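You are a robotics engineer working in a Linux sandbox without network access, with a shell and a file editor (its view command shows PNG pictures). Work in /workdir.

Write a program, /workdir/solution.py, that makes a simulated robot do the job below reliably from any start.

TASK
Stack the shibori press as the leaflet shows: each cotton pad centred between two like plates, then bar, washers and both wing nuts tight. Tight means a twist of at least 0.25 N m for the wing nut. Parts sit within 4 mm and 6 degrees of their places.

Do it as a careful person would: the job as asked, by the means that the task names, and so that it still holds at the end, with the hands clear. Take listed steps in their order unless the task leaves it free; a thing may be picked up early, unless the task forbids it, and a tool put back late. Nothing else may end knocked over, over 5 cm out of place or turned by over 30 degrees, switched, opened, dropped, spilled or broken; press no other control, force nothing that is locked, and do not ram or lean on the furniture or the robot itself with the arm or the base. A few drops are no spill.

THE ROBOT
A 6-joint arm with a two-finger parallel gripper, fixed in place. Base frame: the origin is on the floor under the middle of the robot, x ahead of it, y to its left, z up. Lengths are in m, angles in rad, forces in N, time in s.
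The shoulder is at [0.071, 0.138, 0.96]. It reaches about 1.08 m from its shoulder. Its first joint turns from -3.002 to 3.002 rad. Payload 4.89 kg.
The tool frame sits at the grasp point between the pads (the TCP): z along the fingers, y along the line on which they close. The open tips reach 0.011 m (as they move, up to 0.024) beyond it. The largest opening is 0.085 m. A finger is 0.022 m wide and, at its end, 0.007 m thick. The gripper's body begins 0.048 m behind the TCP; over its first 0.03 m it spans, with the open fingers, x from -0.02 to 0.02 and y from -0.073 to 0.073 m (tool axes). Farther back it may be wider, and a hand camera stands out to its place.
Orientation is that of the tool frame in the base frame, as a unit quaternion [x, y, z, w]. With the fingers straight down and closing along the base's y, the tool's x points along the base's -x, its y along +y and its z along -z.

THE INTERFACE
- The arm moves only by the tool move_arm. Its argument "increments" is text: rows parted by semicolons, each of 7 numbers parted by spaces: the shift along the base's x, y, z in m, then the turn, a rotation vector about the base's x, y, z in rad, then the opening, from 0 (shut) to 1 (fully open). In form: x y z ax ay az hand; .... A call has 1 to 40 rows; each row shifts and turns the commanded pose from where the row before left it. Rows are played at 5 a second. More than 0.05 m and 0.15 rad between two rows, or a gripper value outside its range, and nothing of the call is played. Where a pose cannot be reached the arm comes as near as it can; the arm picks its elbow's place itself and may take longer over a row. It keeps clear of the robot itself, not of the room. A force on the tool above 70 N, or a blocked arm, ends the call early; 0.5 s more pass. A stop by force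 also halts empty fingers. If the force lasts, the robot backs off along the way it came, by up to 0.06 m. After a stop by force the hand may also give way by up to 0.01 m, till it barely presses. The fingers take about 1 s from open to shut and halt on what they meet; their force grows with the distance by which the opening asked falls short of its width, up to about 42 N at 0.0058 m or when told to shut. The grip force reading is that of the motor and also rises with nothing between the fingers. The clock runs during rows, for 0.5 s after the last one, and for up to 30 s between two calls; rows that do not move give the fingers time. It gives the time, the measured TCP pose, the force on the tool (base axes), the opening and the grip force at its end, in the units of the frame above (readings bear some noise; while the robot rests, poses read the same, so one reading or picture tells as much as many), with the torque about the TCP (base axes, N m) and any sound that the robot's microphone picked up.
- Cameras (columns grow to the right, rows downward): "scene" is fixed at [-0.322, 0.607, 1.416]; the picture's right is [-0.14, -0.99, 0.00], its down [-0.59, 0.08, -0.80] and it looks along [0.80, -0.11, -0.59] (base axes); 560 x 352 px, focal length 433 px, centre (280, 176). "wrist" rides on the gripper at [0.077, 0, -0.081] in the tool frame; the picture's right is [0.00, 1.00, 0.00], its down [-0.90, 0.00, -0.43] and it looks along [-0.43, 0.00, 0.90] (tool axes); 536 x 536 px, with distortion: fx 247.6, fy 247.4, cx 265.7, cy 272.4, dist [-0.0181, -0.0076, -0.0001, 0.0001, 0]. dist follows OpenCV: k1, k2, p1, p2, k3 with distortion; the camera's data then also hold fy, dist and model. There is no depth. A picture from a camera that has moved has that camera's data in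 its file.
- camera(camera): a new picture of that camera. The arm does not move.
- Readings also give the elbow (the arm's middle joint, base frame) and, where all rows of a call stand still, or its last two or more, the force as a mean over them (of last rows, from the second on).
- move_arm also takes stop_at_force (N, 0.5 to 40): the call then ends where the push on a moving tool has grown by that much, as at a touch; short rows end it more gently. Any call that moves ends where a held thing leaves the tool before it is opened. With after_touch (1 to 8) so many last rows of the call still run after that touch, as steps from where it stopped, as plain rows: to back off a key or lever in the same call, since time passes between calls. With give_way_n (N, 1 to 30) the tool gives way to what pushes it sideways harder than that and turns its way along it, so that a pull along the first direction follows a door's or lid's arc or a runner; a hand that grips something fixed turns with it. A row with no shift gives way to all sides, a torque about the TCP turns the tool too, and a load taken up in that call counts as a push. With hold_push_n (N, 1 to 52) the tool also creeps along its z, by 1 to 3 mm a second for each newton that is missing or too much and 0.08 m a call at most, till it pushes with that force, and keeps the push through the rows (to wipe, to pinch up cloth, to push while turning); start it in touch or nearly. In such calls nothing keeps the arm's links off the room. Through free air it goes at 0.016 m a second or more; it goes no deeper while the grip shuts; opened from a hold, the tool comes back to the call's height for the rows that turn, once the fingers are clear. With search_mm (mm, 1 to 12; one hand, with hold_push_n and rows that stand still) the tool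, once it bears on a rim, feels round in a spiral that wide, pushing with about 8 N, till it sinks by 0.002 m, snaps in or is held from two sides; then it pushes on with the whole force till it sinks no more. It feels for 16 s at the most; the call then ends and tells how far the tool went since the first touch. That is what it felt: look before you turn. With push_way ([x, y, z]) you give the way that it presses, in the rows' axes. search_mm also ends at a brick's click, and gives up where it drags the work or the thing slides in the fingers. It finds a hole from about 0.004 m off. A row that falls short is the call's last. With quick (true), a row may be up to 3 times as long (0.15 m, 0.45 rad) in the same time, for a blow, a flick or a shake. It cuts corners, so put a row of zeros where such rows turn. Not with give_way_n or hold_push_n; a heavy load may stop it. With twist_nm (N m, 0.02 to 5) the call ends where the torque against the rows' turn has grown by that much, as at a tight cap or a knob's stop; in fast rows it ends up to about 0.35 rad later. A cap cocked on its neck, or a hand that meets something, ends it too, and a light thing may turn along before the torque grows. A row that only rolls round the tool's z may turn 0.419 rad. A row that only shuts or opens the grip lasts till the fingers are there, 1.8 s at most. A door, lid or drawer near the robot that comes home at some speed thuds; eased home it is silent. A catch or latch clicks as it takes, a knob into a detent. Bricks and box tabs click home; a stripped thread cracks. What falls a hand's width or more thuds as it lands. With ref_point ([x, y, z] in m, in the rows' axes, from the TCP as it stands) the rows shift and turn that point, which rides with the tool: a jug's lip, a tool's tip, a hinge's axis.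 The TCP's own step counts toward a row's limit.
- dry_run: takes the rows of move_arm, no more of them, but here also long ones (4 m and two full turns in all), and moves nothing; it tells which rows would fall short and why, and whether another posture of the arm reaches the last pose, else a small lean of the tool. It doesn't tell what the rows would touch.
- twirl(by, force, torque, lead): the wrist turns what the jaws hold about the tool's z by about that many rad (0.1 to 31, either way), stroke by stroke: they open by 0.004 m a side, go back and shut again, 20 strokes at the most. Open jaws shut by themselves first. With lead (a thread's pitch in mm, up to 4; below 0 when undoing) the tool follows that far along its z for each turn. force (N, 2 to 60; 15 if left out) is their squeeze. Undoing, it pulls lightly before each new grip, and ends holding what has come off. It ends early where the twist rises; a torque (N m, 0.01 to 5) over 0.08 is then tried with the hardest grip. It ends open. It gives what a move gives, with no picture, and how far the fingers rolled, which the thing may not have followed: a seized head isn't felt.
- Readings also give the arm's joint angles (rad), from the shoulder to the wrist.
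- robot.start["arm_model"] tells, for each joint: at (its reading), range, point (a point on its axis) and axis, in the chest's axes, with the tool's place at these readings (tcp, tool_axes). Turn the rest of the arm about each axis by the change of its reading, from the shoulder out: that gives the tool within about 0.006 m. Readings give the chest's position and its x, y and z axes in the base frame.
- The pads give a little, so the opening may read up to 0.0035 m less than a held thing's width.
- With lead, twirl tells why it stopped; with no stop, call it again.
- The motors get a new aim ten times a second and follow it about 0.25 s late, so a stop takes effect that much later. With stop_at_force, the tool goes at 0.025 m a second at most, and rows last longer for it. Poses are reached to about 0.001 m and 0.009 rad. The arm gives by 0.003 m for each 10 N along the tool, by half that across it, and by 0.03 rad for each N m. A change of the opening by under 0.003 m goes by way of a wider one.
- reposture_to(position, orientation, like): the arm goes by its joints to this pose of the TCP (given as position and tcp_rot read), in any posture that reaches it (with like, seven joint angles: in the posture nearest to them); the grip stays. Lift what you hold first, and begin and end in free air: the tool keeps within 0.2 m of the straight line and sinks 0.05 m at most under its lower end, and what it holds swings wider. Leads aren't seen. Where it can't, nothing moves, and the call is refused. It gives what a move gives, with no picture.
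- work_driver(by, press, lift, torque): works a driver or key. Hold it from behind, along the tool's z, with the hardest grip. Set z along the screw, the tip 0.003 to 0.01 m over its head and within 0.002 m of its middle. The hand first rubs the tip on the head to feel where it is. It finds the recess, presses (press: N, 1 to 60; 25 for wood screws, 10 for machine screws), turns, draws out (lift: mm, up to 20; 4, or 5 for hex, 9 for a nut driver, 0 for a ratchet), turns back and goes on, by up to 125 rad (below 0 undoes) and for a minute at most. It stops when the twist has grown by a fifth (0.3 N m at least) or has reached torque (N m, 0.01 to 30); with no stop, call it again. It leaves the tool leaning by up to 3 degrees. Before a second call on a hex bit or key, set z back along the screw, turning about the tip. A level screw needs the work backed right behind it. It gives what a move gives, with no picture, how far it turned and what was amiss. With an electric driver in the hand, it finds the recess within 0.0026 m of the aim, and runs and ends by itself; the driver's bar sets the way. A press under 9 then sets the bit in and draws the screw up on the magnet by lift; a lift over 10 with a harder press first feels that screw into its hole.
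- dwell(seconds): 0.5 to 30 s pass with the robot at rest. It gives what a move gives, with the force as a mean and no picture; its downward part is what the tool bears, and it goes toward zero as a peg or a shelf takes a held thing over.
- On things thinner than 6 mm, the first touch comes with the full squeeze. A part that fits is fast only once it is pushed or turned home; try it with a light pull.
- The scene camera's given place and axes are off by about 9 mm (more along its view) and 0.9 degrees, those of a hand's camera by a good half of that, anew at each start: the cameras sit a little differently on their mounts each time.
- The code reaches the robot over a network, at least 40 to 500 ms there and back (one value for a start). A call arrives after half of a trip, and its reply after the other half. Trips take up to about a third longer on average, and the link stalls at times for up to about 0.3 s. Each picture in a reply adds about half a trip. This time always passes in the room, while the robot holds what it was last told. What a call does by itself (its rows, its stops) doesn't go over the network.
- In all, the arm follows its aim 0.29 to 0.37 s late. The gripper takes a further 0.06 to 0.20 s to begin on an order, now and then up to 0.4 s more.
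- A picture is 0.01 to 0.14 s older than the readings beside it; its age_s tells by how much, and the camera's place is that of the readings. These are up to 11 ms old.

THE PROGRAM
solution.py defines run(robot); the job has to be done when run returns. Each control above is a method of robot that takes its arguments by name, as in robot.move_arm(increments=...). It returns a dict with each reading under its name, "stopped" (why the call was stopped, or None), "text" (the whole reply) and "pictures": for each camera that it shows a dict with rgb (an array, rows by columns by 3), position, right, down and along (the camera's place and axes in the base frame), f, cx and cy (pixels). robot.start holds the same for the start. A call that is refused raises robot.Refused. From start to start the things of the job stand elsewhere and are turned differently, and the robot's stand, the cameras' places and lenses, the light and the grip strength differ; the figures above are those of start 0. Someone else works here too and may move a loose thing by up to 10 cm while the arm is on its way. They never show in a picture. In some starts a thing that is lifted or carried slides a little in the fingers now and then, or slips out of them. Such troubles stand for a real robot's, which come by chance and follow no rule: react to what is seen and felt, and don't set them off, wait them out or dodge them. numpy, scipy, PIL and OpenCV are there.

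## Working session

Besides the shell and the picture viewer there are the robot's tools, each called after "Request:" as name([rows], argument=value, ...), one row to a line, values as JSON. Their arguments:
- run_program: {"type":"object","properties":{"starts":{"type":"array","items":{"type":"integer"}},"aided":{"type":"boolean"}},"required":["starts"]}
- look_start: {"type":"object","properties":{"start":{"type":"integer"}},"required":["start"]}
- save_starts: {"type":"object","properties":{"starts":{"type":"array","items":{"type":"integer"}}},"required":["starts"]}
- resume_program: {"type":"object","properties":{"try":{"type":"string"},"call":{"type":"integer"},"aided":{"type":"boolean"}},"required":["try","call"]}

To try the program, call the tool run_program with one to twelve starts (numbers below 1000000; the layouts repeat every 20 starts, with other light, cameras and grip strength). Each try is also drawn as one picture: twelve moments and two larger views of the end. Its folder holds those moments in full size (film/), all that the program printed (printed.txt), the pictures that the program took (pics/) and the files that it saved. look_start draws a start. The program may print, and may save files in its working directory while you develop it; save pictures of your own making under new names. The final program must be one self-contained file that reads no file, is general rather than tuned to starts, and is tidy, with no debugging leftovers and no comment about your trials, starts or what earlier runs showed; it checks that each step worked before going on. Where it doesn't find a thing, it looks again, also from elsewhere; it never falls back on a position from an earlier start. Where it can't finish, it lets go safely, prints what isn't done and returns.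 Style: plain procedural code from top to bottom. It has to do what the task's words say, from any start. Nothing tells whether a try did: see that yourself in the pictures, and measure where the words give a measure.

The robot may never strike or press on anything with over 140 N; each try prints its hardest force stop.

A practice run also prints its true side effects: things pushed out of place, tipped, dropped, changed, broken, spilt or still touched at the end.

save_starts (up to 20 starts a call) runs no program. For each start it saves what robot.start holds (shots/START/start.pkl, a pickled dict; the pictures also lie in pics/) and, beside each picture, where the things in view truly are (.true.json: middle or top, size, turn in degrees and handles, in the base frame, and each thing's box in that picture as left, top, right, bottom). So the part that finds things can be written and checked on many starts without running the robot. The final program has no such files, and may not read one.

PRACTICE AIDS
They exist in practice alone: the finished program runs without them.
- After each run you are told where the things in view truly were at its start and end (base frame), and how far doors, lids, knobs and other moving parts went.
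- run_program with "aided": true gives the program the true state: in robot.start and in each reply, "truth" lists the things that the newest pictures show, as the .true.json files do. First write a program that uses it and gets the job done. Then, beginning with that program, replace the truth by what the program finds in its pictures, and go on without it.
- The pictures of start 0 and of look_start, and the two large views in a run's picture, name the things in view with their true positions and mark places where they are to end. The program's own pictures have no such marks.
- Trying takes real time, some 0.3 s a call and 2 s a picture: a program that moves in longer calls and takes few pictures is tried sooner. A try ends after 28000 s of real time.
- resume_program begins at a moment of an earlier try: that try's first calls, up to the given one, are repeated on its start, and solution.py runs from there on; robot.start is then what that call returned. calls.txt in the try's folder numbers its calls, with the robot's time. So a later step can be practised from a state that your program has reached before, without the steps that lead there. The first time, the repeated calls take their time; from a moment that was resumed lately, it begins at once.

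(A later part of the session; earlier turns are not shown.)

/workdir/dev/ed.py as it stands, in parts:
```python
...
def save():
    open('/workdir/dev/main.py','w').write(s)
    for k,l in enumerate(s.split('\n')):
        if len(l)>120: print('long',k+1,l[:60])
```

```bash
cd /workdir; sed -n 1,56p solution.py; sed -n 486,700p solution.py
```

```text
"""Stacks the shibori press: plates and pads on the two rods, then bar, washers and wing nuts.

Every part is found and measured by fitting a model of its edges to the hand camera's pictures.
Lengths are in m, angles in rad. A thing's pose (p, R) is that of the middle of its underside.
"""
from functools import lru_cache
from itertools import product
from types import SimpleNamespace

import cv2
import numpy as np
from scipy import ndimage
from scipy.spatial import ConvexHull, cKDTree
from scipy.spatial.transform import Rotation

# The leaflet's order, from the bottom up: the part and its place along the press.
ROD = 0.07
ORDER = [('red', 0), ('pad', 0), ('red', 0), ('yellow', 0), ('pad', 0), ('yellow', 0),
         ('green', 0), ('pad', 0), ('green', 0), ('bar', 0),
         ('washer', -ROD), ('washer', ROD), ('nut', -ROD), ('nut', ROD)]
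PLATES = ('red', 'yellow', 'green')
PLATE_LENGTH = 0.17        # as it looks from afar, with its thickness
REST_HEIGHT = 0.009        # of the rests that plates and washers are laid out on
BOARD_HEIGHT = 0.005       # over the table
SLAB_HEIGHT = 0.022
ROD_HEIGHT = 0.15
THREAD_START = 0.014       # a nut slides this far down a rod before its thread takes
LEAD = 0.00125 / (2 * np.pi)   # of the thread, in m per rad
HUB = 0.016                # a wing nut's diameter without its wings
SNUG = 0.2                 # the twist that ends a nut's free run, in N m
TIGHT = 0.5                # the twist that the nuts are tightened to, in N m
COMPLIANCE = 0.00015       # of the arm, sideways, in m per N
FULL_GAP = 0.0853
FINGER = 0.011             # half a finger's width
FINGERTIP = 0.007          # a finger's thickness at its end
STEEP = 0.35               # a part that is tilted more is laid flat before it is stacked
TOPPLE = 0.7               # a part that is let go at a greater tilt falls over
CARRY_HEIGHT = 0.205       # of the tool over the bench
TOLERANCE = 0.0039         # how far a pad may end from its place

# How far a fit may shift (x, y, z) and turn (about x, y, z) a thing.
FLAT = [0.05, 0.05, 1e-5, 1e-5, 1e-5, 1.0]
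LEVEL = [0.05, 0.05, 0.02, 1e-5, 1e-5, 1.0]
LOOSE = [0.05, 0.05, 0.02, 0.1, 0.1, 1.0]
FREE = [0.05, 0.05, 0.02, 0.6, 0.6, 1.0]
PROPPED = [0.002, 0.002, 0.001, 0.1, 0.1, 0.1]

UP = np.array([0.0, 0.0, 1.0])
DOWN = np.diag([-1.0, 1.0, -1.0])

arm = SimpleNamespace()    # the robot, its last readings and what it holds
room = SimpleNamespace()   # what has been seen so far


# ---------------------------------------------------------------- geometry


# ---------------------------------------------------------------- fitting models to pictures

def visible_edges(view, item, others):
    """Points and directions of the item's outlines and creases that this view should show."""
    m = KINDS[item.kind]
    eye = (camera_of(view)[0] - item.p) @ item.R
    to_eye = unit(eye - m.points)
    facing = np.einsum('nij,nj->ni', m.normals, to_eye)
    front = facing > 0
    sharp = (m.normals[:, 0] * m.normals[:, 1]).sum(1) < 0.5
    keep = front.any(1) & (sharp | ~front.all(1)) & ((m.owner >= 0) | front[:, 0])
    for k, planes in enumerate(m.planes):
        keep &= ~((np.maximum(m.owner, 0) != k) & hidden(planes, m.points + 0.0003 * to_eye, eye))
    # The lower edge of a side that is only a pixel or two wide merges with its upper edge.
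    narrow = facing.max(1) * m.top * view.f[0] / np.linalg.norm(eye - m.points, axis=1) < 3
    keep &= ~(narrow & (m.normals[:, :, 2].min(1) < -0.99))
    points = item.p + m.points[keep] @ item.R.T
    seen = in_sight(view, points, item, others)[1]
    return points[seen], m.tangents[keep][seen] @ item.R.T


def edge_offsets(view, points, tangents, reach):
    """Looks across each expected edge: its pixels per m of shift, the offset found, and a weight."""
    uv = pixels(view, points)
    slope = np.stack([pixels(view, points + 1e-4 * axis) - uv for axis in np.eye(3)], 1) / 1e-4
    along = unit(np.einsum('nk,nkj->nj', tangents, slope))
    across = along[:, ::-1] * [1, -1]
    steps = np.arange(-reach - 1, reach + 1.01, 0.25)
    strips = [sample(view, (uv + k * along)[:, None] + steps[:, None] * across[:, None]) for k in (-1, 0, 1)]
    mean = sum(strips) / 3
    rise = np.linalg.norm(mean[:, 4:] - mean[:, :-4], axis=2)
    sideways = np.linalg.norm(strips[2] - strips[0], axis=2)[:, 3:-3] / 2
    a, b, c = rise[:, :-2], rise[:, 1:-1], rise[:, 2:]
    offset = steps[3:-3] + 0.125 * (a - c) / np.minimum(a - 2 * b + c, -1e-6)
    peak = (b >= a) & (b > c) & (b > 1.2 * sideways)
    offset = np.where(peak, offset, 0)
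    strength = peak * b / (mean.mean((1, 2))[:, None] + 30)
    merit = strength ** 2.5 / (strength ** 2 + 0.04 ** 2) * np.exp(-0.5 * (offset / (0.6 * reach)) ** 2)
    best = np.arange(len(points)), merit.argmax(1)
    return np.einsum('nkj,nj->nk', slope, across), offset[best], strength[best] ** 2 / (strength[best] ** 2 + 0.06 ** 2)


def fit(items, views, slack, others=(), calibrate=False, reaches=(9, 7, 5, 3, 2, 2)):
    """Moves the items (and the camera on its mount) until their edges lie on those in the views."""
    n = 6 * len(items)
    prior = np.r_[np.tile(slack, len(items)), [0.01] * 3 + [0.02] * 3 if calibrate else [1e-7] * 6] ** -2.0
    moved = np.zeros(n + 6)
    for reach in reaches:
        found = []
        for i, item in enumerate(items):
            item.support = 0.0
            for view in views:
                points, tangents = visible_edges(view, item, others)
                if len(points) < 12:
                    continue
                eye, axes = camera_of(view)
                slope, offset, weight = edge_offsets(view, points, tangents, reach)
                rows = np.zeros((len(points), n + 6))
                rows[:, 6 * i:6 * i + 6] = np.c_[slope, np.cross(points - item.p, slope)]
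                rows[:, n:] = -np.c_[slope @ axes, np.cross(points - eye, slope) @ axes]
                found.append((rows, offset, weight, np.full(len(points), i)))
        if not found:
            return
        rows, offset, weight, whose = map(np.concatenate, zip(*found))
        step = np.zeros(n + 6)
        for scale in reach * np.array([0.6, 0.4, 0.25, 0.2]):
            trust = weight / (1 + ((offset - rows @ step) / scale) ** 2) ** 2
            step = np.linalg.solve(rows.T @ (trust[:, None] * rows) + np.diag(prior),
                                   rows.T @ (trust * offset) - prior * moved)
        moved += step
        room.mount = room.mount + step[n:]
        agreement = weight * np.exp(-0.5 * ((offset - rows @ step) / 0.7) ** 2)
        for i, item in enumerate(items):
            item.p = item.p + step[6 * i:6 * i + 3]
            item.R = turn(step[6 * i + 3:6 * i + 6]) @ item.R
            item.support = agreement[whose == i].sum() / max((whose == i).sum(), 60)


def measure(item, views, heights, others):
    """The item fitted to the views: lying level at one of the heights, unless another pose suits it clearly better."""
    free = thing(item.kind, item.p, item.R)
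    fit([free], views, LOOSE, others)
    eye, _ = camera_of(views[0])
    best = free
    for height in heights:
        start = min(item, free, key=lambda guess: abs(guess.p[2] - height))
        if abs(start.p[2] - height) < 0.008 and tilt_of(start.R) < STEEP:
            p = eye + (start.p - eye) * (height - eye[2]) / (start.p[2] - eye[2])
            flat = thing(item.kind, p, turn(yaw_of(start.R) * UP))
            fit([flat], views, FLAT, others)
            if flat.support > best.support * (0.8 if best is free else 1):
                best = flat
    return best


def on_a_rod(item):
    """Whether a rod would pass through the item where it has no hole."""
    for x in (-ROD, ROD) if room.press and item.kind != 'base' else ():
        rod = room.press.p + room.press.R @ [x, 0, 0]
        point = np.r_[rod[:2], item.p[2] + KINDS[item.kind].top / 2]
        holes = [item.p + item.R @ [hole, 0, 0] for hole, _ in KINDS[item.kind].holes]
        inside = any(outside(planes, point[None])[0] < 0 for planes in solids_of(item))
        if inside and point[2] < rod[2] + ROD_HEIGHT and all(apart(hole, rod) > 0.006 for hole in holes):
            return True
    return False


def on_slab(p):
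    """Whether a point lies on the base's slab, a little inside its edges."""
    return room.press and (abs((p - room.press.p) @ room.press.R - SLAB_HEIGHT * UP) < [0.097, 0.052, 0.004]).all()


def face_on(item, views, least):
    """The views that look at the item's top with at least that cosine. Edge on, a washer matches any straight edge."""
    return [view for view in views if unit(view.eye - item.p) @ item.R[:, 2] > least]


def confirmed(item, views, others=()):
    """Whether the fitted item shows enough of its edges and its own colour, and could lie there."""
    m = KINDS[item.kind]
    # Steel on steel shows its edges less clearly.
    enough = m.enough - (0.1 if item.kind == 'washer' and on_slab(item.p) else 0)
    if item.support < enough or item.kind in ('base', 'rods'):
        return item.support >= enough
    if item.kind == 'washer' and not face_on(item, views, 0.4):
        return False
    rim = m.points[(m.owner >= 0) & (np.abs(m.points[:, 2] - m.top) < 1e-4)]
    face = item.p + np.vstack([rim * [k, k, 1] for k in (0.75, 0.5, 0.25)[:1 if m.small else 3]]) @ item.R.T
    shares = []
    for view in views:
        uv, seen = in_sight(view, face, item, others)
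        shares += list(likeness(item.kind, view, sample(view, uv[None])[0])[:2].prod(0)[seen])
    return len(shares) > 0 and np.mean(shares) > 0.4 and not on_a_rod(item)


def edge_field(image):
    """The edges' doubled direction, which is the same from dark to light and back, and their energy."""
    gx, gy = [cv2.Sobel(image, cv2.CV_32F, *d, scale=1 / 8).reshape(*image.shape[:2], -1) for d in ((1, 0), (0, 1))]
    return np.dstack([(gx * gx - gy * gy).sum(2), (2 * gx * gy).sum(2)]), (gx * gx + gy * gy).sum(2)[..., None]


def stencil(kind, yaw, cell):
    """The part from above: its edge field, and its face against its surroundings."""
    m = KINDS[kind]
    n = int(np.linalg.norm(m.points[:, :2], axis=1).max() / cell) + 5
    fine = np.zeros((8 * n + 4, 8 * n + 4), np.float32)
    shapes = [(solid, 1) for solid in m.solids] + [(prism(ring(r, x), 0, 0), 0) for x, r in m.holes]
    for corners, value in shapes:
        outline = np.round((corners @ turn(yaw * UP).T)[:, :2] / cell * 4 + 4 * n + 1.5).astype(np.int32)
        cv2.fillConvexPoly(fine, cv2.convexHull(outline), value)
    face = cv2.resize(fine, (2 * n + 1, 2 * n + 1), interpolation=cv2.INTER_AREA)
    field, energy = edge_field(cv2.GaussianBlur(face, (0, 0), 0.8))
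    size = np.sqrt(energy) + 1e-6
    border = cv2.dilate(face, np.ones((7, 7))) - face
    contrast = 0 if kind in ('washer', 'base') else 0.4
    return np.dstack([field / size / size.sum(), 0.7 * face / face.sum() - contrast * border / border.sum()])


def search(kind, views, centre, half, count, others=()):
    """The likeliest poses of a part lying level with centre, from the views merged into one map."""
    m = KINDS[kind]
    cell = 0.0012 if m.small else 0.0025
    grid = bench_grid(centre + m.top * UP, half, cell)
    total, weights = np.zeros(grid.shape), np.full((*grid.shape[:2], 1), 1e-3)
    for view in views:
        uv, seen = in_sight(view, grid, None, others)
        rgb = sample(view, uv)
        field, energy = edge_field(np.log(np.maximum(rgb, 0) + 30))
        ray = camera_of(view)[0] - grid
        weight = cv2.erode(seen.astype(np.float32), np.ones((3, 3))) * (0.3 * ray[..., 2] / (ray * ray).sum(2)) ** 3
        total += weight[..., None] * np.dstack([field / (energy + 0.02 ** 2), likeness(kind, view, rgb).prod(0)])
        weights += weight[..., None]
    n = len(stencil(kind, 0, cell)) // 2
    merged = np.pad(total / weights, ((n, n), (n, n), (0, 0))).astype(np.float32)
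    yaws = np.linspace(0, np.pi, {'washer': 1, 'nut': 18}.get(kind, 48), endpoint=False)
    scores = np.array([cv2.matchTemplate(merged, stencil(kind, yaw, cell).astype(np.float32), cv2.TM_CCORR)
                       for yaw in yaws])
    best, found = scores.max(0), []
    for _ in range(count):
        at = np.unravel_index(best.argmax(), best.shape)
        yaw = room.yaw + yaws[scores[:, at[0], at[1]].argmax()]
        found.append(thing(kind, grid[at] - m.top * UP, turn(yaw * UP)))
        best[np.linalg.norm(grid - grid[at], axis=2) < (0.015 if m.small else 0.035)] = -1
    return found


def candidates(goal, view, reach, others, guesses=()):
    """Fits of a part at or near where it should be, the best first; lying as expected counts in a fit's favour."""
    guesses = [goal, *guesses] + search(goal.kind, [view], goal.p, (reach, reach), 2)
    found = [measure(guess, [view], [goal.p[2]], others) for guess in guesses]
    found.sort(key=lambda item: -item.support - (0.15 if KINDS[item.kind].small else 0.05) * in_place(item, goal))
    for item in found:
        item.support += 0.15 * in_place(item, goal)
    return found


def in_place(item, goal):
    swing = 0 if KINDS[item.kind].small else wrap(yaw_of(item.R) - yaw_of(goal.R), np.pi)
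    lean = np.arccos(min(1.0, item.R[:, 2] @ goal.R[:, 2]))
    return (apart(item.p, goal.p) < 0.0025 and abs(item.p[2] - goal.p[2]) < 0.0035 and abs(swing) < 0.05
            and lean < (0.25 if KINDS[item.kind].small else 0.07))


def detect(kind, views, count, levels, slack):
    """Up to count loose parts of that kind on the bench, the best seen first."""
    others = [room.press] + room.stack if room.press and kind != 'base' else room.stack
    guesses = [guess for level in levels
               for guess in search(kind, views, room.centre + level * UP, (0.55, 0.3), count + 1)]
    for guess in guesses:
        fit([guess], views, slack, others, reaches=(6, 4, 3, 2, 2))
    found = []
    for guess in sorted(guesses, key=lambda item: -item.support):
        known = [item for item in found + room.stack if item.kind == kind]
        if all(np.linalg.norm(guess.p - item.p) > 0.012 for item in known) and confirmed(guess, views, others):
```

```bash
cd /workdir; sed -n 700,868p solution.py; sed -n 1290,1422p solution.py; sed -n 1530,1670p solution.py
```

```text
        if all(np.linalg.norm(guess.p - item.p) > 0.012 for item in known) and confirmed(guess, views, others):
            found.append(guess)
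    return found[:count]


# ---------------------------------------------------------------- finding things

def view_from(target, height, yaw, lean=0.0, ahead=0.04):
    """A picture of the target with the camera that high over the bench."""
    R = hand(yaw, lean)
    eye = np.array([target[0], target[1], room.level + height]) - (ahead + height * np.tan(lean)) * heading(yaw)
    travel(eye - R @ arm.eye, R)
    return look()


def frame_bench(points):
    """Lays the bench's middle and long direction through the plates; its left is room.yaw + pi."""
    along = np.linalg.svd(points[:, :2] - points[:, :2].mean(0))[2][0]
    room.yaw = bearing(points.mean(0)) - np.pi / 2
    room.yaw += wrap(np.arctan2(along[1], along[0]) - room.yaw, np.pi)
    axes = turn(room.yaw * UP)
    room.level = np.median(points[:, 2]) - REST_HEIGHT
    room.centre = axes @ ((points @ axes).min(0) + (points @ axes).max(0)) / 2
    room.centre[2] = room.level


def plates_from_afar(view):
    """Rough places of the plates in the scene picture; their length tells how far away they are."""
    blobs = []
    for kind in PLATES:
        count, labels = cv2.connectedComponents((likeness(kind, view, view.image).prod(0) > 0.5).astype(np.uint8))
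        areas = np.bincount(labels.ravel())
        for label in sorted(range(1, count), key=lambda k: -areas[k])[:2]:
            uv = np.argwhere(labels == label)[:, ::-1]
            rays = np.c_[(uv - view.middle) / view.f, np.ones(len(uv))] @ view.axes.T
            rays /= -rays[:, 2:]
            width, length = sorted(cv2.minAreaRect(rays[:, :2].astype(np.float32))[1])
            if len(uv) > 120 and 1.8 * width < length < 4 * width:
                blobs.append((rays.mean(0), PLATE_LENGTH / length))
    drop = np.median([own for _, own in blobs]) if blobs else 0
    return np.array([view.eye + drop * ray for ray, own in blobs if abs(own - drop) < 0.2 * drop])


def find_bench():
    """Finds the plates in the scene picture, swinging the arm aside if it hides them."""
    for swing in (0.0, 0.4, -0.8, 1.2):
        if swing:
            aside = turn(swing * UP)
            move((arm.pivot + aside @ (arm.p - arm.pivot), aside @ arm.R))
        points = plates_from_afar(look('scene'))
        if len(points) >= 3 and np.ptp(points, axis=0).max() > 0.25:
            frame_bench(points - KINDS['red'].top * UP)
            return
    raise RuntimeError('the plates are not in sight')


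def calibrate():
    """Looks at the plates from many sides to learn how the camera sits on the hand; returns the views."""
    out = room.yaw + np.pi / 2
    for swing in (0.0, 0.5, -0.5):
        views = [view_from(room.centre, 0.42, out + swing)]
        room.grey = views[0].grey
        plates = [item for kind in PLATES for item in detect(kind, views, 2, [REST_HEIGHT], LEVEL)]
        if len(plates) >= 5:
            break
    else:
        raise RuntimeError('the plates are not in sight')
    frame_bench(np.array([item.p for item in plates]))
    out = room.yaw + np.pi / 2
    for along, swing, lean in ((-0.25, 0, 0), (-0.23, 0.6, 0), (-0.23, 1.4, 0), (-0.22, -1.4, 0.35), (0, 0, -0.3),
                               (0.25, 0, 0), (0.23, -1.4, 0), (0.22, 1.4, 0.35)):
        views.append(view_from(room.centre + along * heading(room.yaw), 0.3 - 0.05 * lean, out + swing, lean))
        fit(plates, views, LEVEL, calibrate=True, reaches=(12, 9, 6, 4, 2))
    frame_bench(np.array([item.p for item in plates]))
    plates = [item for kind in PLATES for item in detect(kind, views, 2, [REST_HEIGHT], LEVEL)]
    if len(plates) < 4:
        raise RuntimeError('the hand camera could not be calibrated')
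    fit(plates, views, LEVEL, calibrate=True, reaches=(3, 2, 2))
    frame_bench(np.array([item.p for item in plates]))
    return views


def sweep(round_number):
    """New pictures of the whole bench, from other places in each round."""
    out = room.yaw + np.pi / 2
    swing = (0.0, 0.9, -0.9)[round_number % 3]
    views = []
    for across, height, yaw, order in ((-0.05, 0.3, out + swing, 1), (0.08, 0.34, out - 0.5 - swing, -1)):
        for along in (-0.32, 0.0, 0.32)[::order]:
            target = room.centre + along * heading(room.yaw) + across * heading(out)
            views.append(view_from(target, height, yaw))
    return views


def moved_along(items, press):
    """Where things on the base lie if the base has moved to that pose."""
    swing = press.R @ room.press.R.T if items else None
    return [thing(item.kind, press.p + swing @ (item.p - room.press.p), swing @ item.R) for item in items]


def measure_press(press, views, riders):
    """The base fitted to close views, by its slab and then by its rods; None if they do not show it."""
    yaw = yaw_of(room.press.R) if room.press else room.yaw
    press.R = turn((yaw + wrap(yaw_of(press.R) - yaw, np.pi)) * UP)
    fit([press], views, FLAT, moved_along(riders, press), reaches=(8, 5, 3, 2))
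    rods = thing('rods', press.p, press.R)
    fit([rods], views, FLAT, moved_along(riders, press), reaches=(3, 2, 2))
    return thing('base', rods.p, rods.R) if confirmed(press, views) and confirmed(rods, views) else None


def press_guesses(views, riders):
    """Where the base may be, the likeliest first: where it shows, where it was, or under the parts that hide it."""
    guesses = detect('base', views, 1, [0.0], FLAT)
    if room.press:
        guesses.append(thing('base', room.press.p, room.press.R))
    for rider in [item for item in riders if not KINDS[item.kind].small][-2:]:
        top, = search(rider.kind, views, rider.p, (0.22, 0.22), 1)
        fit([top], views, FLAT)
        guesses.append(thing('base', np.r_[top.p[:2], room.level], top.R))
    for guess in guesses:
        fit([guess], views, FLAT, moved_along(riders, guess), reaches=(5, 3, 2))
    return sorted(guesses, key=lambda guess: -guess.support)


def find_press(views, riders):
    """Finds the base in the views, or in new ones, and measures it from three sides; the riders move with it."""
    for round_number in range(4):
        for guess in press_guesses(views, riders)[:2]:
            side = bearing(guess.p) + wrap(yaw_of(guess.R) + np.pi / 2 - bearing(guess.p), np.pi)
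            close = [view_from(guess.p, 0.285, side + swing, ahead=0.07) for swing in (-1.0, 0.0, 1.0)]
            press = measure_press(guess, close, riders)
            if press:
                for item, moved in zip(riders, moved_along(riders, press)):
                    item.p, item.R = moved.p, moved.R
                room.press = press
                return
        views = sweep(round_number)
    raise RuntimeError('the press base was not found')


def press_unmoved(view, riders):
    """Whether the base's long and short edges, as far as the view shows them, are where they were measured."""
    points, tangents = visible_edges(view, room.press, riders)
    slab = (np.abs(tangents[:, 2]) < 0.5) & (points[:, 2] < room.level + SLAB_HEIGHT)
    if not slab.any():
        return True
    slope, offset, weight = edge_offsets(view, points[slab], tangents[slab], 5)
    agreement = weight * (np.abs(offset) < 0.002 * np.linalg.norm(slope[:, :2], axis=1))
    long = np.abs(tangents[slab] @ room.press.R[:, 0]) > 0.7
    return all(agreement[side].mean() > 0.4 for side in (long, ~long) if side.sum() >= 10)


def still_to_do():
    return [kind for kind, _ in ORDER[len(room.stack):]]


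def take_stock(views):
    """Finds the parts as they are laid out, and from them the rests, the pegs and the leaflet's stand."""
    for kind in dict.fromkeys(still_to_do()):
        level = REST_HEIGHT if kind in PLATES + ('washer',) else 0.0
        room.loose += detect(kind, views, still_to_do().count(kind), [level], FLAT)
    room.loose.sort(key=lambda item: apart(item.p, room.press.p))
    room.homes = [item for item in room.loose if item.kind in ('pad', 'bar', 'nut')]
    room.rests = [thing('rests', item.p - REST_HEIGHT * UP, item.R) for item in room.loose if item.kind in PLATES]
    room.pegs = [thing('peg', item.p - REST_HEIGHT * UP, item.R) for item in room.loose if item.kind == 'washer']
    room.leaflet = thing('leaflet', room.centre, turn(room.yaw * UP))


def resting_heights():
            set_aside()


def lies_badly(item):
    """Whether the item is too steep, or too hemmed in, for a square grip."""
    p, R, gap = grip_pose(item)
    room_left = min(clearance(opening, p + 0.003 * UP, R, surroundings()) for opening in (gap, KINDS[item.kind].width))
    return tilt_of(item.R) > STEEP or room_left < 0.001


def set_aside(sites=()):
    """Lays the held part down, as flat as the hand can bring it, on the freest of the sites or of the plates' rests."""
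    attitude = flattest(arm.held.kind, arm.held.R)
    attitude = turn(-yaw_of(attitude @ arm.held.R) * UP) @ attitude
    others = cKDTree(np.vstack([points_of(other) for other in [room.press] + room.loose])[:, :2])
    options = []
    swings = np.arange(0, 8, 1 if KINDS[arm.held.kind].small else 4) * np.pi / 4
    for site, swing in product(sites or room.rests, swings):
        R = turn(swing * UP) @ site.R @ attitude
        points = points_of(arm.held) @ R.T
        p = site.p - np.r_[points.mean(0)[:2], points[:, 2].min()]
        free = min(others.query((p + points)[:, :2])[0].min(), 0.04)
        free += clearance(FULL_GAP, p, R, [room.press, room.leaflet] + room.stack + room.loose)
        wrist = abs(wrist_turn(p, R))
        # The hand has most room far from the leaflet, and leaning away from it.
        cost = 0.2 * wrist - 100 * free + apart(p, arm.p) + (5 * site.p - R[:, 2]) @ heading(room.yaw + np.pi / 2)
        options.append((cost + 100 * (wrist > 2.3 or not reachable(p + 0.2 * UP, R)), p, R))
    _, p, R = min(options, key=lambda option: option[0])
    travel(p + 0.03 * UP, R)
    if arm.reading['finger_gap'] > 0.001:
        lower(p[2] - 0.03, 0.002, 4)
    fingers(arm.reading['finger_gap'] + 0.025)


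# ---------------------------------------------------------------- stacking

def place_of(index):
    """Where that part of the order belongs."""
    kind, along = ORDER[index]
    height = SLAB_HEIGHT + sum(KINDS[below].height for below, x in ORDER[:index] if x in (0, along))
    return thing(kind, room.press.p + room.press.R @ [along, 0, height], room.press.R)


def tool_for(goal, height):
    """The tool's pose that holds the part over its goal, with its underside at that height."""
    R = goal.R @ arm.held.R.T
    if goal.kind == 'nut':
        R = turn((np.pi / 2 - wrist_turn(goal.p, R)) * UP) @ R
    elif abs(wrist_turn(goal.p, R)) > np.pi / 2:
        R = turn(np.pi * UP) @ R
    return np.array([goal.p[0], goal.p[1], height]) - R @ arm.held.p, R


def measure_held():
    """Finds the held part, which may have slid or tipped in the fingers; returns the view that shows it, or None."""
    p, R = arm.p, arm.R
    for swing in (0.0, 0.8, -0.8):
        if swing:
            move((p, turn(swing * UP) @ R))
        view = look()
        expected, view.held = view.held, None
        slid = [swung(thing(expected.kind, expected.p + sag * arm.R[:, 2], expected.R), arm.p + 0.015 * arm.R[:, 2],
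                      angle * arm.R[:, 1]) for sag, angle in product((0, 0.005), (-0.3, -0.15, 0, 0.15, 0.3))]
        view.held = item = candidates(expected, view, 0.02, [], slid)[0]
        if item.support > 0.47:
            arm.held = thing(item.kind, arm.R.T @ (item.p - arm.p), arm.R.T @ item.R)
            return view
    return None


def enter_rods(goal, feel):
    """Brings the held part's holes down over the tips of the rods; False if it sits on them."""
    tips = room.level + ROD_HEIGHT
    p, R = tool_for(goal, tips + 0.003)
    move((p, R), step=0.004, stop_at_force=5)
    settle(p, R, 0.0 if KINDS[goal.kind].small else ROD)
    lower(p[2] - 0.009, 0.001, 4)
    if held_part().p[2] > tips - 0.003 and feel and gripping(goal.kind):
        play([], rest=5, hold_push_n=6, search_mm=3)
    return held_part().p[2] < tips - 0.003


def place(index):
    """Carries the held part to the press and sets it down in its place; False if that failed."""
    kind = ORDER[index][0]
    tips = room.level + ROD_HEIGHT
    for attempt in range(4):
        goal = place_of(index)
        travel(*tool_for(goal, tips + 0.02))
        view = measure_held() if gripping(kind) else None
        if not view:
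            return False
        if not press_unmoved(view, room.stack):
            find_press([view], room.stack)
            continue
        p, R = tool_for(goal, goal.p[2] + 0.004)
        move((np.r_[p[:2], arm.p[2]], R))
        if kind == 'pad':
            move((p, R), step=0.005, stop_at_force=6)
            settle(p, R, 0.03, 0.0007)
        elif not enter_rods(goal, feel=attempt > 0 or KINDS[kind].small):
            continue
        seat = tips - THREAD_START if kind == 'nut' else goal.p[2]
        for _ in range(3):
            if gripping(kind) and held_part().p[2] > seat + 0.002:
                lower(arm.p[2] - (held_part().p[2] - seat) - 0.003, 0.003, 5)
        if not gripping(kind) or held_part().p[2] < seat + 0.004:
            return gripping(kind)
    return False


def inspect(goal):
    """Looks from several sides for a part at or near its goal on the press; returns it as it lies, or None."""
    below = [item for item in room.stack if item is not goal]
    arm.gap = FULL_GAP
    for swing in (0.0, 1.0, -0.6):
        wrist = wrap(yaw_of(room.press.R) - bearing(goal.p), np.pi)
        R = hand(bearing(goal.p) + wrist - swing * np.sign(wrist))
        travel(np.r_[goal.p[:2], room.level + CARRY_HEIGHT] - 0.02 * R[:, 0], R)
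        view = look()
        if swing == 0 and not press_unmoved(view, below + [goal]):
            find_press([view], below + [goal])
            continue
        others = [room.press] + below
        for item in candidates(goal, view, 0.03, others):
            if item.p[2] > goal.p[2] - 0.005 and confirmed(item, [view], others):
                return item
    return None


# ---------------------------------------------------------------- the wing nuts

def twist():

# ---------------------------------------------------------------- the job

def fetch(item, index):
    """Picks the item up and puts it on the press; returns where it should be now, or None if it did not get there."""
    if not pick(item):
        print('The %s was not there or not gripped; looking for it again.' % KINDS[item.kind].name)
        return None
    if not place(index):
        print('The %s slipped or did not go on; looking for it again.' % KINDS[item.kind].name)
        if gripping(item.kind):
            set_aside()
        return None
    goal = place_of(index)
    if item.kind == 'nut':
        nut = thing('nut', np.r_[goal.p[:2], room.level + ROD_HEIGHT - THREAD_START], held_part().R)
        run_down(nut, goal.p[2])
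        return nut
    return goal


def arrived(item, goal):
    """Whether the item is where it belongs. A nut only has to be on its rod."""
    if item.kind == 'nut':
        return apart(item.p, goal.p) < 0.003 and item.p[2] < room.level + ROD_HEIGHT - 0.008
    return in_place(item, goal)


def pad_on_top():
    return len(room.stack) > 0 and room.stack[-1].kind == 'pad'


def pad_in_place(index, views, tolerance):
    """Whether a pad in the stack, which no rods hold, lies in its place and fits no other pose clearly better."""
    goal = place_of(index)
    others = [room.press] + room.stack[:index] + room.stack[index + 1:]
    guesses = [thing('pad', goal.p + x * goal.R[:, 0], goal.R) for x in (0, -0.006, 0.006, -0.012, 0.012)]
    guesses += [swung(goal, goal.p + goal.R @ [x, y, 0], angle * UP)
                for x, y, angle in product((-0.03, 0.03), (-0.03, 0.03), (-0.1, 0.1))]
    for guess in guesses:
        fit([guess], views, FLAT, others, reaches=(5, 3, 2, 2))
    pad = max(guesses, key=lambda item: item.support + 0.05 * (item is guesses[0]))
    swing = abs(wrap(yaw_of(pad.R) - yaw_of(goal.R)))
    return pad.support > 0.33 and max(apart(pad.p, goal.p), 0.05 * swing) < tolerance


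def take_off():
    """Takes the uppermost part off the press and lays it aside."""
    item = room.stack.pop()
    for attempt in range(4):
        held = unscrew(item, len(room.stack)) if item.kind == 'nut' else pick(item)
        if held:
            set_aside([home for home in room.homes if home.kind == item.kind])
        let_go()
        spot = arm.p
        if not inspect(item):
            return examine(item.kind, spot, [], attempt)
    raise RuntimeError('the %s could not be taken off again' % KINDS[item.kind].name)


def check_pads(tolerance=0.003):
    """Looks at the stacked pads from the sides, and unstacks down to one that twice shows out of its place."""
    suspects = [index for index, item in enumerate(room.stack) if item.kind == 'pad']
    for round_number in range(2):
        if suspects:
            views = views_around(room.press.p, round_number)
            if not press_unmoved(views[0], room.stack):
                find_press(views, room.stack)
            suspects = [index for index in suspects if not pad_in_place(index, views, tolerance)]
    if suspects:
        print('A pad is out of its place; unstacking down to it.')
        while len(room.stack) > suspects[0] + 1:
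            take_off()
        examine('pad', room.press.p, [room.stack.pop()], 0)
    return not suspects


def stack_next():
    """Gets the next part into its place, finding it anew whenever it has moved or slipped."""
    index = len(room.stack)
    kind, spots, arm.tried = ORDER[index][0], [], []
    for attempt in range(12):
        if missing(kind):
            find_again(kind, attempt)
        item = next((item for item in room.loose if item.kind == kind), None)
        if not item or missing(kind) and attempt < 3:
            continue
        on_press = apart(item.p, room.press.p) < 0.1 and item.p[2] > room.level + SLAB_HEIGHT / 2
        if attempt and not on_press and not KINDS[kind].small and not check_pads():
            return
        room.loose = [other for other in room.loose if other is not item]
        if not arrived(item, place_of(index)):
            failures = sum(apart(item.p, spot) < 0.005 for spot in spots)
            spots.append(item.p)
            goal = None
            if lies_badly(item) or failures > (2 if KINDS[kind].small else 1):
                shift_aside(item)
            elif on_press and pad_on_top():
                if pick(item):
                    set_aside()
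            else:
                goal = fetch(item, index)
            let_go()
            item = inspect(goal) if goal else None
        if item and arrived(item, place_of(index)):
            room.stack.append(item)
            if kind == 'bar':
                check_pads()
            return
        examine(kind, arm.p, [item] if item else [], attempt)
    raise RuntimeError('the %s could not be put in its place' % KINDS[kind].name)


def run(robot):
    vars(arm).update(robot=robot, gap=FULL_GAP, held=None, tried=[])
    vars(room).update(mount=np.zeros(6), grey=None, press=None, level=None, stack=[], loose=[])
    note(robot.start)
    measure_arm(robot.start)
    arm.eye = arm.R.T @ (np.array(robot.start['pictures']['wrist']['position']) - arm.p)
    try:
        find_bench()
        views = calibrate()
        find_press(views, [])
        take_stock(views)
        for _ in range(3 * len(ORDER)):
            stack_next()
            if not still_to_do():
                tighten_both()
                if check_pads(TOLERANCE):
                    break
        else:
            raise RuntimeError('a pad keeps shifting')
        print('The press is stacked and both wing nuts are tight.')
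    except (RuntimeError, robot.Refused) as trouble:
        left = [KINDS[kind].name for kind in still_to_do()]
        print('Not done: %s. Still to do: %s.' % (trouble, ', '.join(left + ['tightening the wing nuts'])))
    if room.level is not None:
        if arm.held and gripping(arm.held.kind) and held_part().p[2] > room.level + ROD_HEIGHT:
            set_aside()
        let_go()
        move((arm.p + 0.08 * UP, arm.R))
```

```bash
cd /workdir; ls runs/042_start87/pics | grep png | tr '\n' ' '; sed -n 1,175p runs/042_start87/calls.txt | cut -c1-110
```

```text
000_scene.png 000_wrist.png 001_scene.png 003_wrist.png 006_wrist.png 008_wrist.png 011_wrist.png 014_wrist.png 017_wrist.png 019_wrist.png 022_wrist.png 025_wrist.png 029_wrist.png 033_wrist.png 037_wrist.png 042_wrist.png 060_wrist.png 063_wrist.png 065_wrist.png 068_wrist.png 072_wrist.png 085_wrist.png 102_wrist.png 106_wrist.png 119_wrist.png 130_wrist.png 134_wrist.png 148_wrist.png 150_wrist.png 153_wrist.png 155_wrist.png 157_wrist.png 160_wrist.png 162_wrist.png 164_wrist.png 181_wrist.png 183_wrist.png 185_wrist.png 187_wrist.png 190_wrist.png 192_wrist.png 194_wrist.png 196_wrist.png 218_wrist.png 220_wrist.png 222_wrist.png 225_wrist.png 227_wrist.png 229_wrist.png 231_wrist.png 233_wrist.png 237_wrist.png 252_wrist.png 254_wrist.png 256_wrist.png 258_wrist.png 260_wrist.png 263_wrist.png 265_wrist.png 267_wrist.png 288_wrist.png 290_wrist.png 292_wrist.png 294_wrist.png 296_wrist.png 298_wrist.png 300_wrist.png 303_wrist.png 323_wrist.png 325_wrist.png 327_wrist.png 329_wrist.png 331_wrist.png 334_wrist.png 336_wrist.png 338_wrist.png 358_wrist.png 360_wrist.png 362_wrist.png 364_wrist.png 366_wrist.png 368_wrist.png 371_wrist.png 373_wrist.png 394_wrist.png 396_wrist.png 398_wrist.png 400_wrist.png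 402_wrist.png 404_wrist.png 406_wrist.png 408_wrist.png 425_wrist.png 427_wrist.png 429_wrist.png 431_wrist.png 434_wrist.png 436_wrist.png 438_wrist.png 440_wrist.png 443_wrist.png 455_wrist.png 470_wrist.png 481_wrist.png 483_wrist.png 485_wrist.png 487_wrist.png 491_wrist.png 508_wrist.png 510_wrist.png 513_wrist.png 515_wrist.png 517_wrist.png 519_wrist.png 521_wrist.png 523_wrist.png 526_wrist.png 529_wrist.png 532_wrist.png 552_wrist.png 554_wrist.png 556_wrist.png 558_wrist.png 1 0.2 s camera
2 3.1 s move_arm
3 3.4 s camera
4 11.1 s move_arm
5 11.4 s camera
6 14.3 s move_arm
7 14.6 s camera
8 17.8 s move_arm
9 18.1 s camera
10 24.5 s move_arm
11 24.8 s camera
12 29.5 s move_arm
13 29.8 s camera
14 33.5 s move_arm
15 33.9 s camera
16 38.3 s move_arm
17 38.6 s camera
18 45.5 s move_arm
19 45.8 s camera
20 65.0 s move_arm
21 66.5 s move_arm
22 66.8 s camera
23 70.1 s move_arm
24 71.6 s move_arm
25 71.9 s camera
26 75.2 s move_arm
27 76.7 s move_arm
28 77.0 s camera
29 106.1 s move_arm
30 113.2 s move_arm
31 113.6 s camera
32 116.0 s move_arm
33 118.0 s move_arm
34 119.3 s move_arm
35 121.0 s move_arm
36 122.7 s move_arm
37 124.4 s move_arm
38 126.3 s move_arm
39 127.8 s move_arm
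40 129.7 s move_arm
41 132.1 s move_arm
42 134.0 s move_arm
43 135.1 s move_arm
44 136.4 s move_arm
45 140.5 s move_arm
46 140.8 s camera
47 144.5 s move_arm
48 144.8 s camera
49 148.5 s move_arm
50 148.8 s camera
51 152.5 s move_arm
52 152.8 s camera
53 164.1 s move_arm
54 171.2 s move_arm
55 171.5 s camera
56 173.8 s move_arm
57 175.7 s move_arm
58 177.4 s move_arm
59 179.1 s move_arm
60 180.8 s move_arm
61 182.5 s move_arm
62 184.1 s move_arm
63 185.9 s move_arm
64 189.3 s move_arm
65 191.2 s move_arm
66 191.5 s camera
67 193.7 s move_arm
68 195.8 s move_arm
69 197.1 s move_arm
70 198.4 s move_arm
71 199.7 s move_arm
72 201.0 s move_arm
73 202.3 s move_arm
74 205.0 s move_arm
75 213.9 s move_arm
76 215.3 s move_arm
77 217.3 s move_arm
78 219.0 s move_arm
79 221.5 s move_arm
80 224.4 s move_arm
81 224.7 s camera
82 229.8 s move_arm
83 237.3 s move_arm
84 237.6 s camera
85 239.6 s move_arm
86 241.9 s move_arm
87 243.6 s move_arm
88 245.3 s move_arm
89 247.0 s move_arm
90 248.9 s move_arm
91 250.4 s move_arm
92 252.3 s move_arm
93 257.2 s move_arm
94 259.1 s move_arm
95 259.5 s camera
96 261.5 s move_arm
97 268.2 s move_arm
98 269.5 s move_arm
99 270.8 s move_arm
100 272.5 s move_arm
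101 274.4 s move_arm
102 276.1 s move_arm
103 278.6 s move_arm
104 280.8 s move_arm
105 281.1 s camera
106 285.0 s move_arm
107 292.1 s move_arm
108 292.4 s camera
109 294.7 s move_arm
110 296.0 s move_arm
111 297.9 s move_arm
112 299.6 s move_arm
113 301.3 s move_arm
114 303.0 s move_arm
115 304.7 s move_arm
116 306.2 s move_arm
117 308.1 s move_arm
118 310.9 s move_arm
119 312.8 s move_arm
120 316.9 s move_arm
121 317.2 s camera
122 320.9 s move_arm
123 321.2 s camera
124 324.9 s move_arm
125 325.2 s camera
126 328.9 s move_arm
127 329.2 s camera
128 341.8 s move_arm
129 342.1 s camera
130 345.8 s move_arm
131 346.1 s camera
132 349.8 s move_arm
133 350.1 s camera
134 353.8 s move_arm
135 354.1 s camera
136 358.7 s move_arm
137 365.6 s move_arm
138 368.1 s move_arm
139 369.8 s move_arm
140 371.5 s move_arm
141 373.2 s move_arm
142 374.9 s move_arm
143 376.6 s move_arm
144 378.3 s move_arm
145 381.9 s move_arm
146 383.9 s move_arm
147 385.6 s move_arm
148 387.9 s move_arm
149 393.4 s move_arm
150 393.7 s camera
151 397.4 s move_arm
152 397.7 s camera
153 401.4 s move_arm
154 401.7 s camera
155 405.4 s move_arm
156 405.7 s camera
157 416.6 s move_arm
158 417.0 s camera
159 420.6 s move_arm
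160 421.0 s camera
161 424.6 s move_arm
162 425.0 s camera
163 428.6 s move_arm
164 429.0 s camera
165 433.4 s move_arm
166 440.3 s move_arm
167 442.9 s move_arm
168 444.1 s move_arm
169 445.9 s move_arm
170 447.6 s move_arm
171 449.3 s move_arm
172 451.0 s move_arm
173 452.7 s move_arm
174 454.4 s move_arm
175 457.3 s move_arm
```

```bash
cd /workdir; python3 - <<'E'
from PIL import Image, ImageDraw
names='060 063 065 068 085 119 130 148 150 153 155 157'.split()
W=Image.new('RGB',(536*4,536*3))
for i,n in enumerate(names):
    im=Image.open(f'runs/042_start87/pics/{n}_wrist.png').convert('RGB'); ImageDraw.Draw(im).text((5,5),n,fill=(255,0,255))
    W.paste(im,(536*(i%4),536*(i//4)))
W.save('/tmp/m87.png')
E
sed -n 254,486p solution.py; cat runs/042_start87/pics/148_wrist.json
```

```text
# ---------------------------------------------------------------- moving

def note(reading):
    arm.reading = reading
    arm.p = np.array(reading['position'])
    arm.R = Rotation.from_quat(reading['tcp_rot']).as_matrix()


def measure_arm(start):
    """Takes from the arm's model the lengths that bound its reach."""
    links = start['arm_model']
    points, across, along = np.array(links['point']), np.array(links['axis'][1]), np.array(links['tool_axes'][2])
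    to_tool = np.array(links['tcp']) - points[5]
    arm.pivot = np.array(start['chest position']) + points[0]
    arm.stretch = sum(np.linalg.norm(np.cross(points[b] - points[a], across)) for a, b in ((1, 3), (3, 4))) - 0.004
    arm.side = (points[5] - points[0]) @ across
    arm.hand = to_tool @ along
    arm.knuckle = np.linalg.norm(np.cross(to_tool, along))


def hand(yaw, lean=0.0):
    """The tool pointing down, with its camera looking towards yaw."""
    return turn(yaw * UP) @ turn([0, -lean, 0]) @ DOWN


def bearing(p):
    """The hand's yaw at which the wrist joint is in the middle of its range."""
    d = p - arm.pivot
    return np.arctan2(d[1], d[0]) - np.arcsin(min(1.0, arm.side / np.hypot(d[0], d[1])))


def wrist_turn(p, R):
    return wrap(yaw_of(R @ DOWN) - bearing(p))


def reachable(p, R):
    """Whether the upper arm and the forearm together are long enough for that pose."""
    wrist = p - arm.hand * R[:, 2]
    across = heading(bearing(wrist) + np.pi / 2)
    span = wrist - arm.knuckle * unit(np.cross(R[:, 2], across)) - arm.pivot
    return np.linalg.norm(np.cross(span, across)) < arm.stretch


def within_reach(p, R):
    p = np.array(p, float)
    inward = unit((arm.pivot - p) * [1, 1, 0])
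    while not reachable(p, R) and apart(p, arm.pivot) > 0.3:
        p += 0.004 * inward
    return p


def play(steps, rest=0, **options):
    """Plays shifts and turns, then rests; False if something stopped the arm."""
    rows = [[*step, arm.gap / FULL_GAP] for step in [*steps] + [[0] * 6] * rest]
    for first in range(0, len(rows), 40):
        text = '; '.join(' '.join('%.6f' % value for value in row) for row in rows[first:first + 40])
        note(arm.robot.move_arm(increments=text, **options))
        if arm.reading['stopped']:
            return False
    return True


def move(*poses, step=0.04, rest=1, **options):
    """Goes through the poses in straight lines, turning the way that keeps the wrist in its range."""
    p, R, steps = arm.p, arm.R, []
    for end, end_R in poses:
        begin = p
        yaws = [bearing(q) + wrist_turn(q, Q) for q, Q in ((p, R), (end, end_R))]
        leans = [rotvec(turn(-yaw * UP) @ Q @ DOWN) for yaw, Q in zip(yaws, (R, end_R))]
        swing = np.hypot(yaws[1] - yaws[0], np.linalg.norm(leans[1] - leans[0]))
        count = int(max(1, np.ceil(max(np.linalg.norm(end - begin) / step, swing / 0.135))))
        for s in np.arange(1, count + 1) / count:
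            q = begin + s * (end - begin)
            Q = turn(np.interp(s, (0, 1), yaws) * UP) @ turn(leans[0] + s * (leans[1] - leans[0])) @ DOWN
            if swing > 0.2:
                q = within_reach(q, Q)
            rows = 1 + int(np.linalg.norm(q - p) / 0.048)
            steps += [np.r_[q - p, rotvec(Q @ R.T)] / rows] * rows
            p, R = q, Q
    return play(steps, rest, **options)


def overhead(p, R):
    """The pose over p in which the hand, and what it holds, pass over the rods."""
    hanging = -(points_of(arm.held) @ R[2]).min() if arm.held else 0.0
    height = room.level + max(CARRY_HEIGHT, ROD_HEIGHT + hanging + 0.02)
    return within_reach([p[0], p[1], max(p[2], height)], R), R


def travel(p, R):
    """Goes up, across and, feeling its way, down to the pose; False if it did not get there."""
    p = within_reach(p, R)
    above = overhead(p, R)
    if not move(overhead(arm.p, arm.R), above, rest=2) or np.linalg.norm(arm.p - above[0]) > 0.02:
        return False
    if above[0][2] > p[2] + 0.001:
        move((p, R), step=0.005, rest=2, stop_at_force=8)
    return np.linalg.norm(arm.p - p) < 0.01


def settle(p, R, lever=0.02, tolerance=0.0005):
    """Trims the pose until points within lever of the tool are on their marks."""
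    for _ in range(5):
        shift, swing = p - arm.p, rotvec(R @ arm.R.T)
        if np.hypot(*shift[:2]) + lever * abs(swing[2]) < tolerance and abs(shift[2]) < 0.0008:
            return
        if np.linalg.norm(shift) > 0.01 or np.linalg.norm(swing) > 0.1:
            return
        play([0.6 * np.r_[shift, swing]], rest=1)


def lower(height, step, force):
    """Goes straight down to that height; True if the tool met something on the way."""
    drop = arm.p[2] - height
    count = int(np.ceil(drop / step))
    return count > 0 and not play([[0, 0, -drop / count, 0, 0, 0]] * count, stop_at_force=force)


def fingers(gap):
    arm.gap = min(gap, FULL_GAP)
    play([], rest=3)


def close_fingers():
    """Shuts the fingers a little at a time; False, with them open again, if they push against something fixed."""
    opening = arm.gap
    while arm.gap > max(arm.reading['finger_gap'] - 0.004, 0):
        fingers(max(arm.gap - 0.005, 0))
        if np.hypot(*arm.reading['contact_force'][:2]) > 9:
            fingers(opening)
            return False
    fingers(0)
    return True


def gripping(kind):
    return -0.005 < arm.reading['finger_gap'] - KINDS[kind].width < 0.003


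def held_part():
    return thing(arm.held.kind, arm.p + arm.R @ arm.held.p, arm.R @ arm.held.R)


def let_go():
    """Opens a little, draws back and rises until the fingers are over the rods."""
    if arm.gap == 0:
        fingers(arm.reading['finger_gap'] + 0.012)
    arm.held = None
    top = room.level + CARRY_HEIGHT
    if arm.p[2] < top:
        move((arm.p - min(0.03, top - arm.p[2]) * arm.R[:, 2], arm.R), step=0.008, rest=0)
        move(overhead(arm.p, arm.R), step=0.02)


# ---------------------------------------------------------------- pictures

def look(camera='wrist'):
    """A new picture, with what is needed to project into it."""
    reply = arm.robot.camera(camera=camera)
    picture = reply['pictures'][camera]
    return view_of(picture, camera == 'wrist')


def view_of(picture, on_hand):
    view = SimpleNamespace(
        image=cv2.GaussianBlur(picture['rgb'].astype(np.float32), (0, 0), 0.6), on_hand=on_hand,
        eye=np.array(picture['position']), axes=np.array([picture[k] for k in ('right', 'down', 'along')]).T,
        f=np.array([picture['f'], picture.get('fy', picture['f'])]), middle=np.array([picture['cx'], picture['cy']]),
        dist=picture.get('dist', np.zeros(5)), screens=[], held=None)
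    view.grey = np.median(view.image, (0, 1))
    if on_hand:
        view.screens = hand_solids(arm.reading['finger_gap'], arm.p, arm.R)[4:]
        if arm.held:
            view.held = held_part()
        uv, seen = in_sight(view, bench_grid(room.centre, (0.37, 0.13), 0.01))
        view.grey = np.median(sample(view, uv)[seen], 0) if seen.sum() > 30 else room.grey
    return view


def camera_of(view):
    """The camera's place and axes, corrected for how it really sits on the hand."""
    if not view.on_hand:
        return view.eye, view.axes
    return view.eye + view.axes @ room.mount[:3], view.axes @ turn(room.mount[3:])


def pixels(view, points):
    eye, axes = camera_of(view)
    d = (points - eye) @ axes
    x, y = [d[..., k] / np.maximum(d[..., 2], 1e-3) for k in (0, 1)]
    k1, k2, p1, p2, k3 = view.dist
    r2 = np.minimum(x * x + y * y, 3.0)
    gain = 1 + r2 * (k1 + r2 * (k2 + r2 * k3))
    return np.stack([x * gain + 2 * p1 * x * y + p2 * (r2 + 2 * x * x),
                     y * gain + 2 * p2 * x * y + p1 * (r2 + 2 * y * y)], -1) * view.f + view.middle


def sample(view, uv):
    uv = uv.astype(np.float32)
    return cv2.remap(view.image, uv[..., 0], uv[..., 1], cv2.INTER_CUBIC, borderMode=cv2.BORDER_REPLICATE)


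def in_sight(view, points, item=None, others=()):
    """The pixels of points (of the item), and which of them neither the hand nor other things hide."""
    eye, _ = camera_of(view)
    uv = pixels(view, points)
    seen = (uv >= 6).all(-1) & (uv < np.array(view.image.shape[1::-1]) - 7).all(-1)
    rays = unit(points - eye)
    lifted = points - 0.002 * rays
    for planes in view.screens:
        seen[seen] = ~hidden(planes - [0, 0, 0, 0.0005], lifted[seen], eye)
    for other in [other for other in (view.held, *others) if other and other is not item]:
        offset = other.p - eye
        near = seen & ((rays @ offset) ** 2 > offset @ offset - KINDS[other.kind].radius ** 2)
        for planes in solids_of(other) if near.any() else ():
            seen[near] &= ~hidden(planes - [0, 0, 0, 0.0005], lifted[near], eye)
    return uv, seen


def bench_grid(centre, half, cell):
    along, across = np.meshgrid(*[np.arange(-h, h, cell) for h in half])
    return centre + along[..., None] * heading(room.yaw) + across[..., None] * heading(room.yaw + np.pi / 2)


def likeness(kind, view, rgb):
    """From 0 to 1: how well colours suit that kind of part in redness, blueness and brightness."""
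    tint = np.log((room.grey if view.on_hand else view.grey) + 10)
    r, g, b = np.moveaxis(np.log(np.maximum(rgb, 0) + 10) - tint, -1, 0)
    features = (r - g, b - g, g + tint[1] - np.log(view.grey[1] + 10))
    return np.array([np.clip(0.5 + np.minimum(x - low, high - x) / soft, 0, 1)
                     for x, (low, high), soft in zip(features, KINDS[kind].colour, (0.06, 0.06, 0.15))])


{"position": [0.4697, 0.3706, 1.0386], "right": [-0.7111, 0.7031, -0.0015], "down": [0.6354, 0.6435, 0.4267], "along": [0.301, 0.3025, -0.9044], "f": 247.6, "cx": 265.7, "cy": 272.4, "fy": 247.4, "dist": [-0.0181, -0.0076, -0.0001, 0.0001, 0], "model": "radial", "age_s": 0.047}
```

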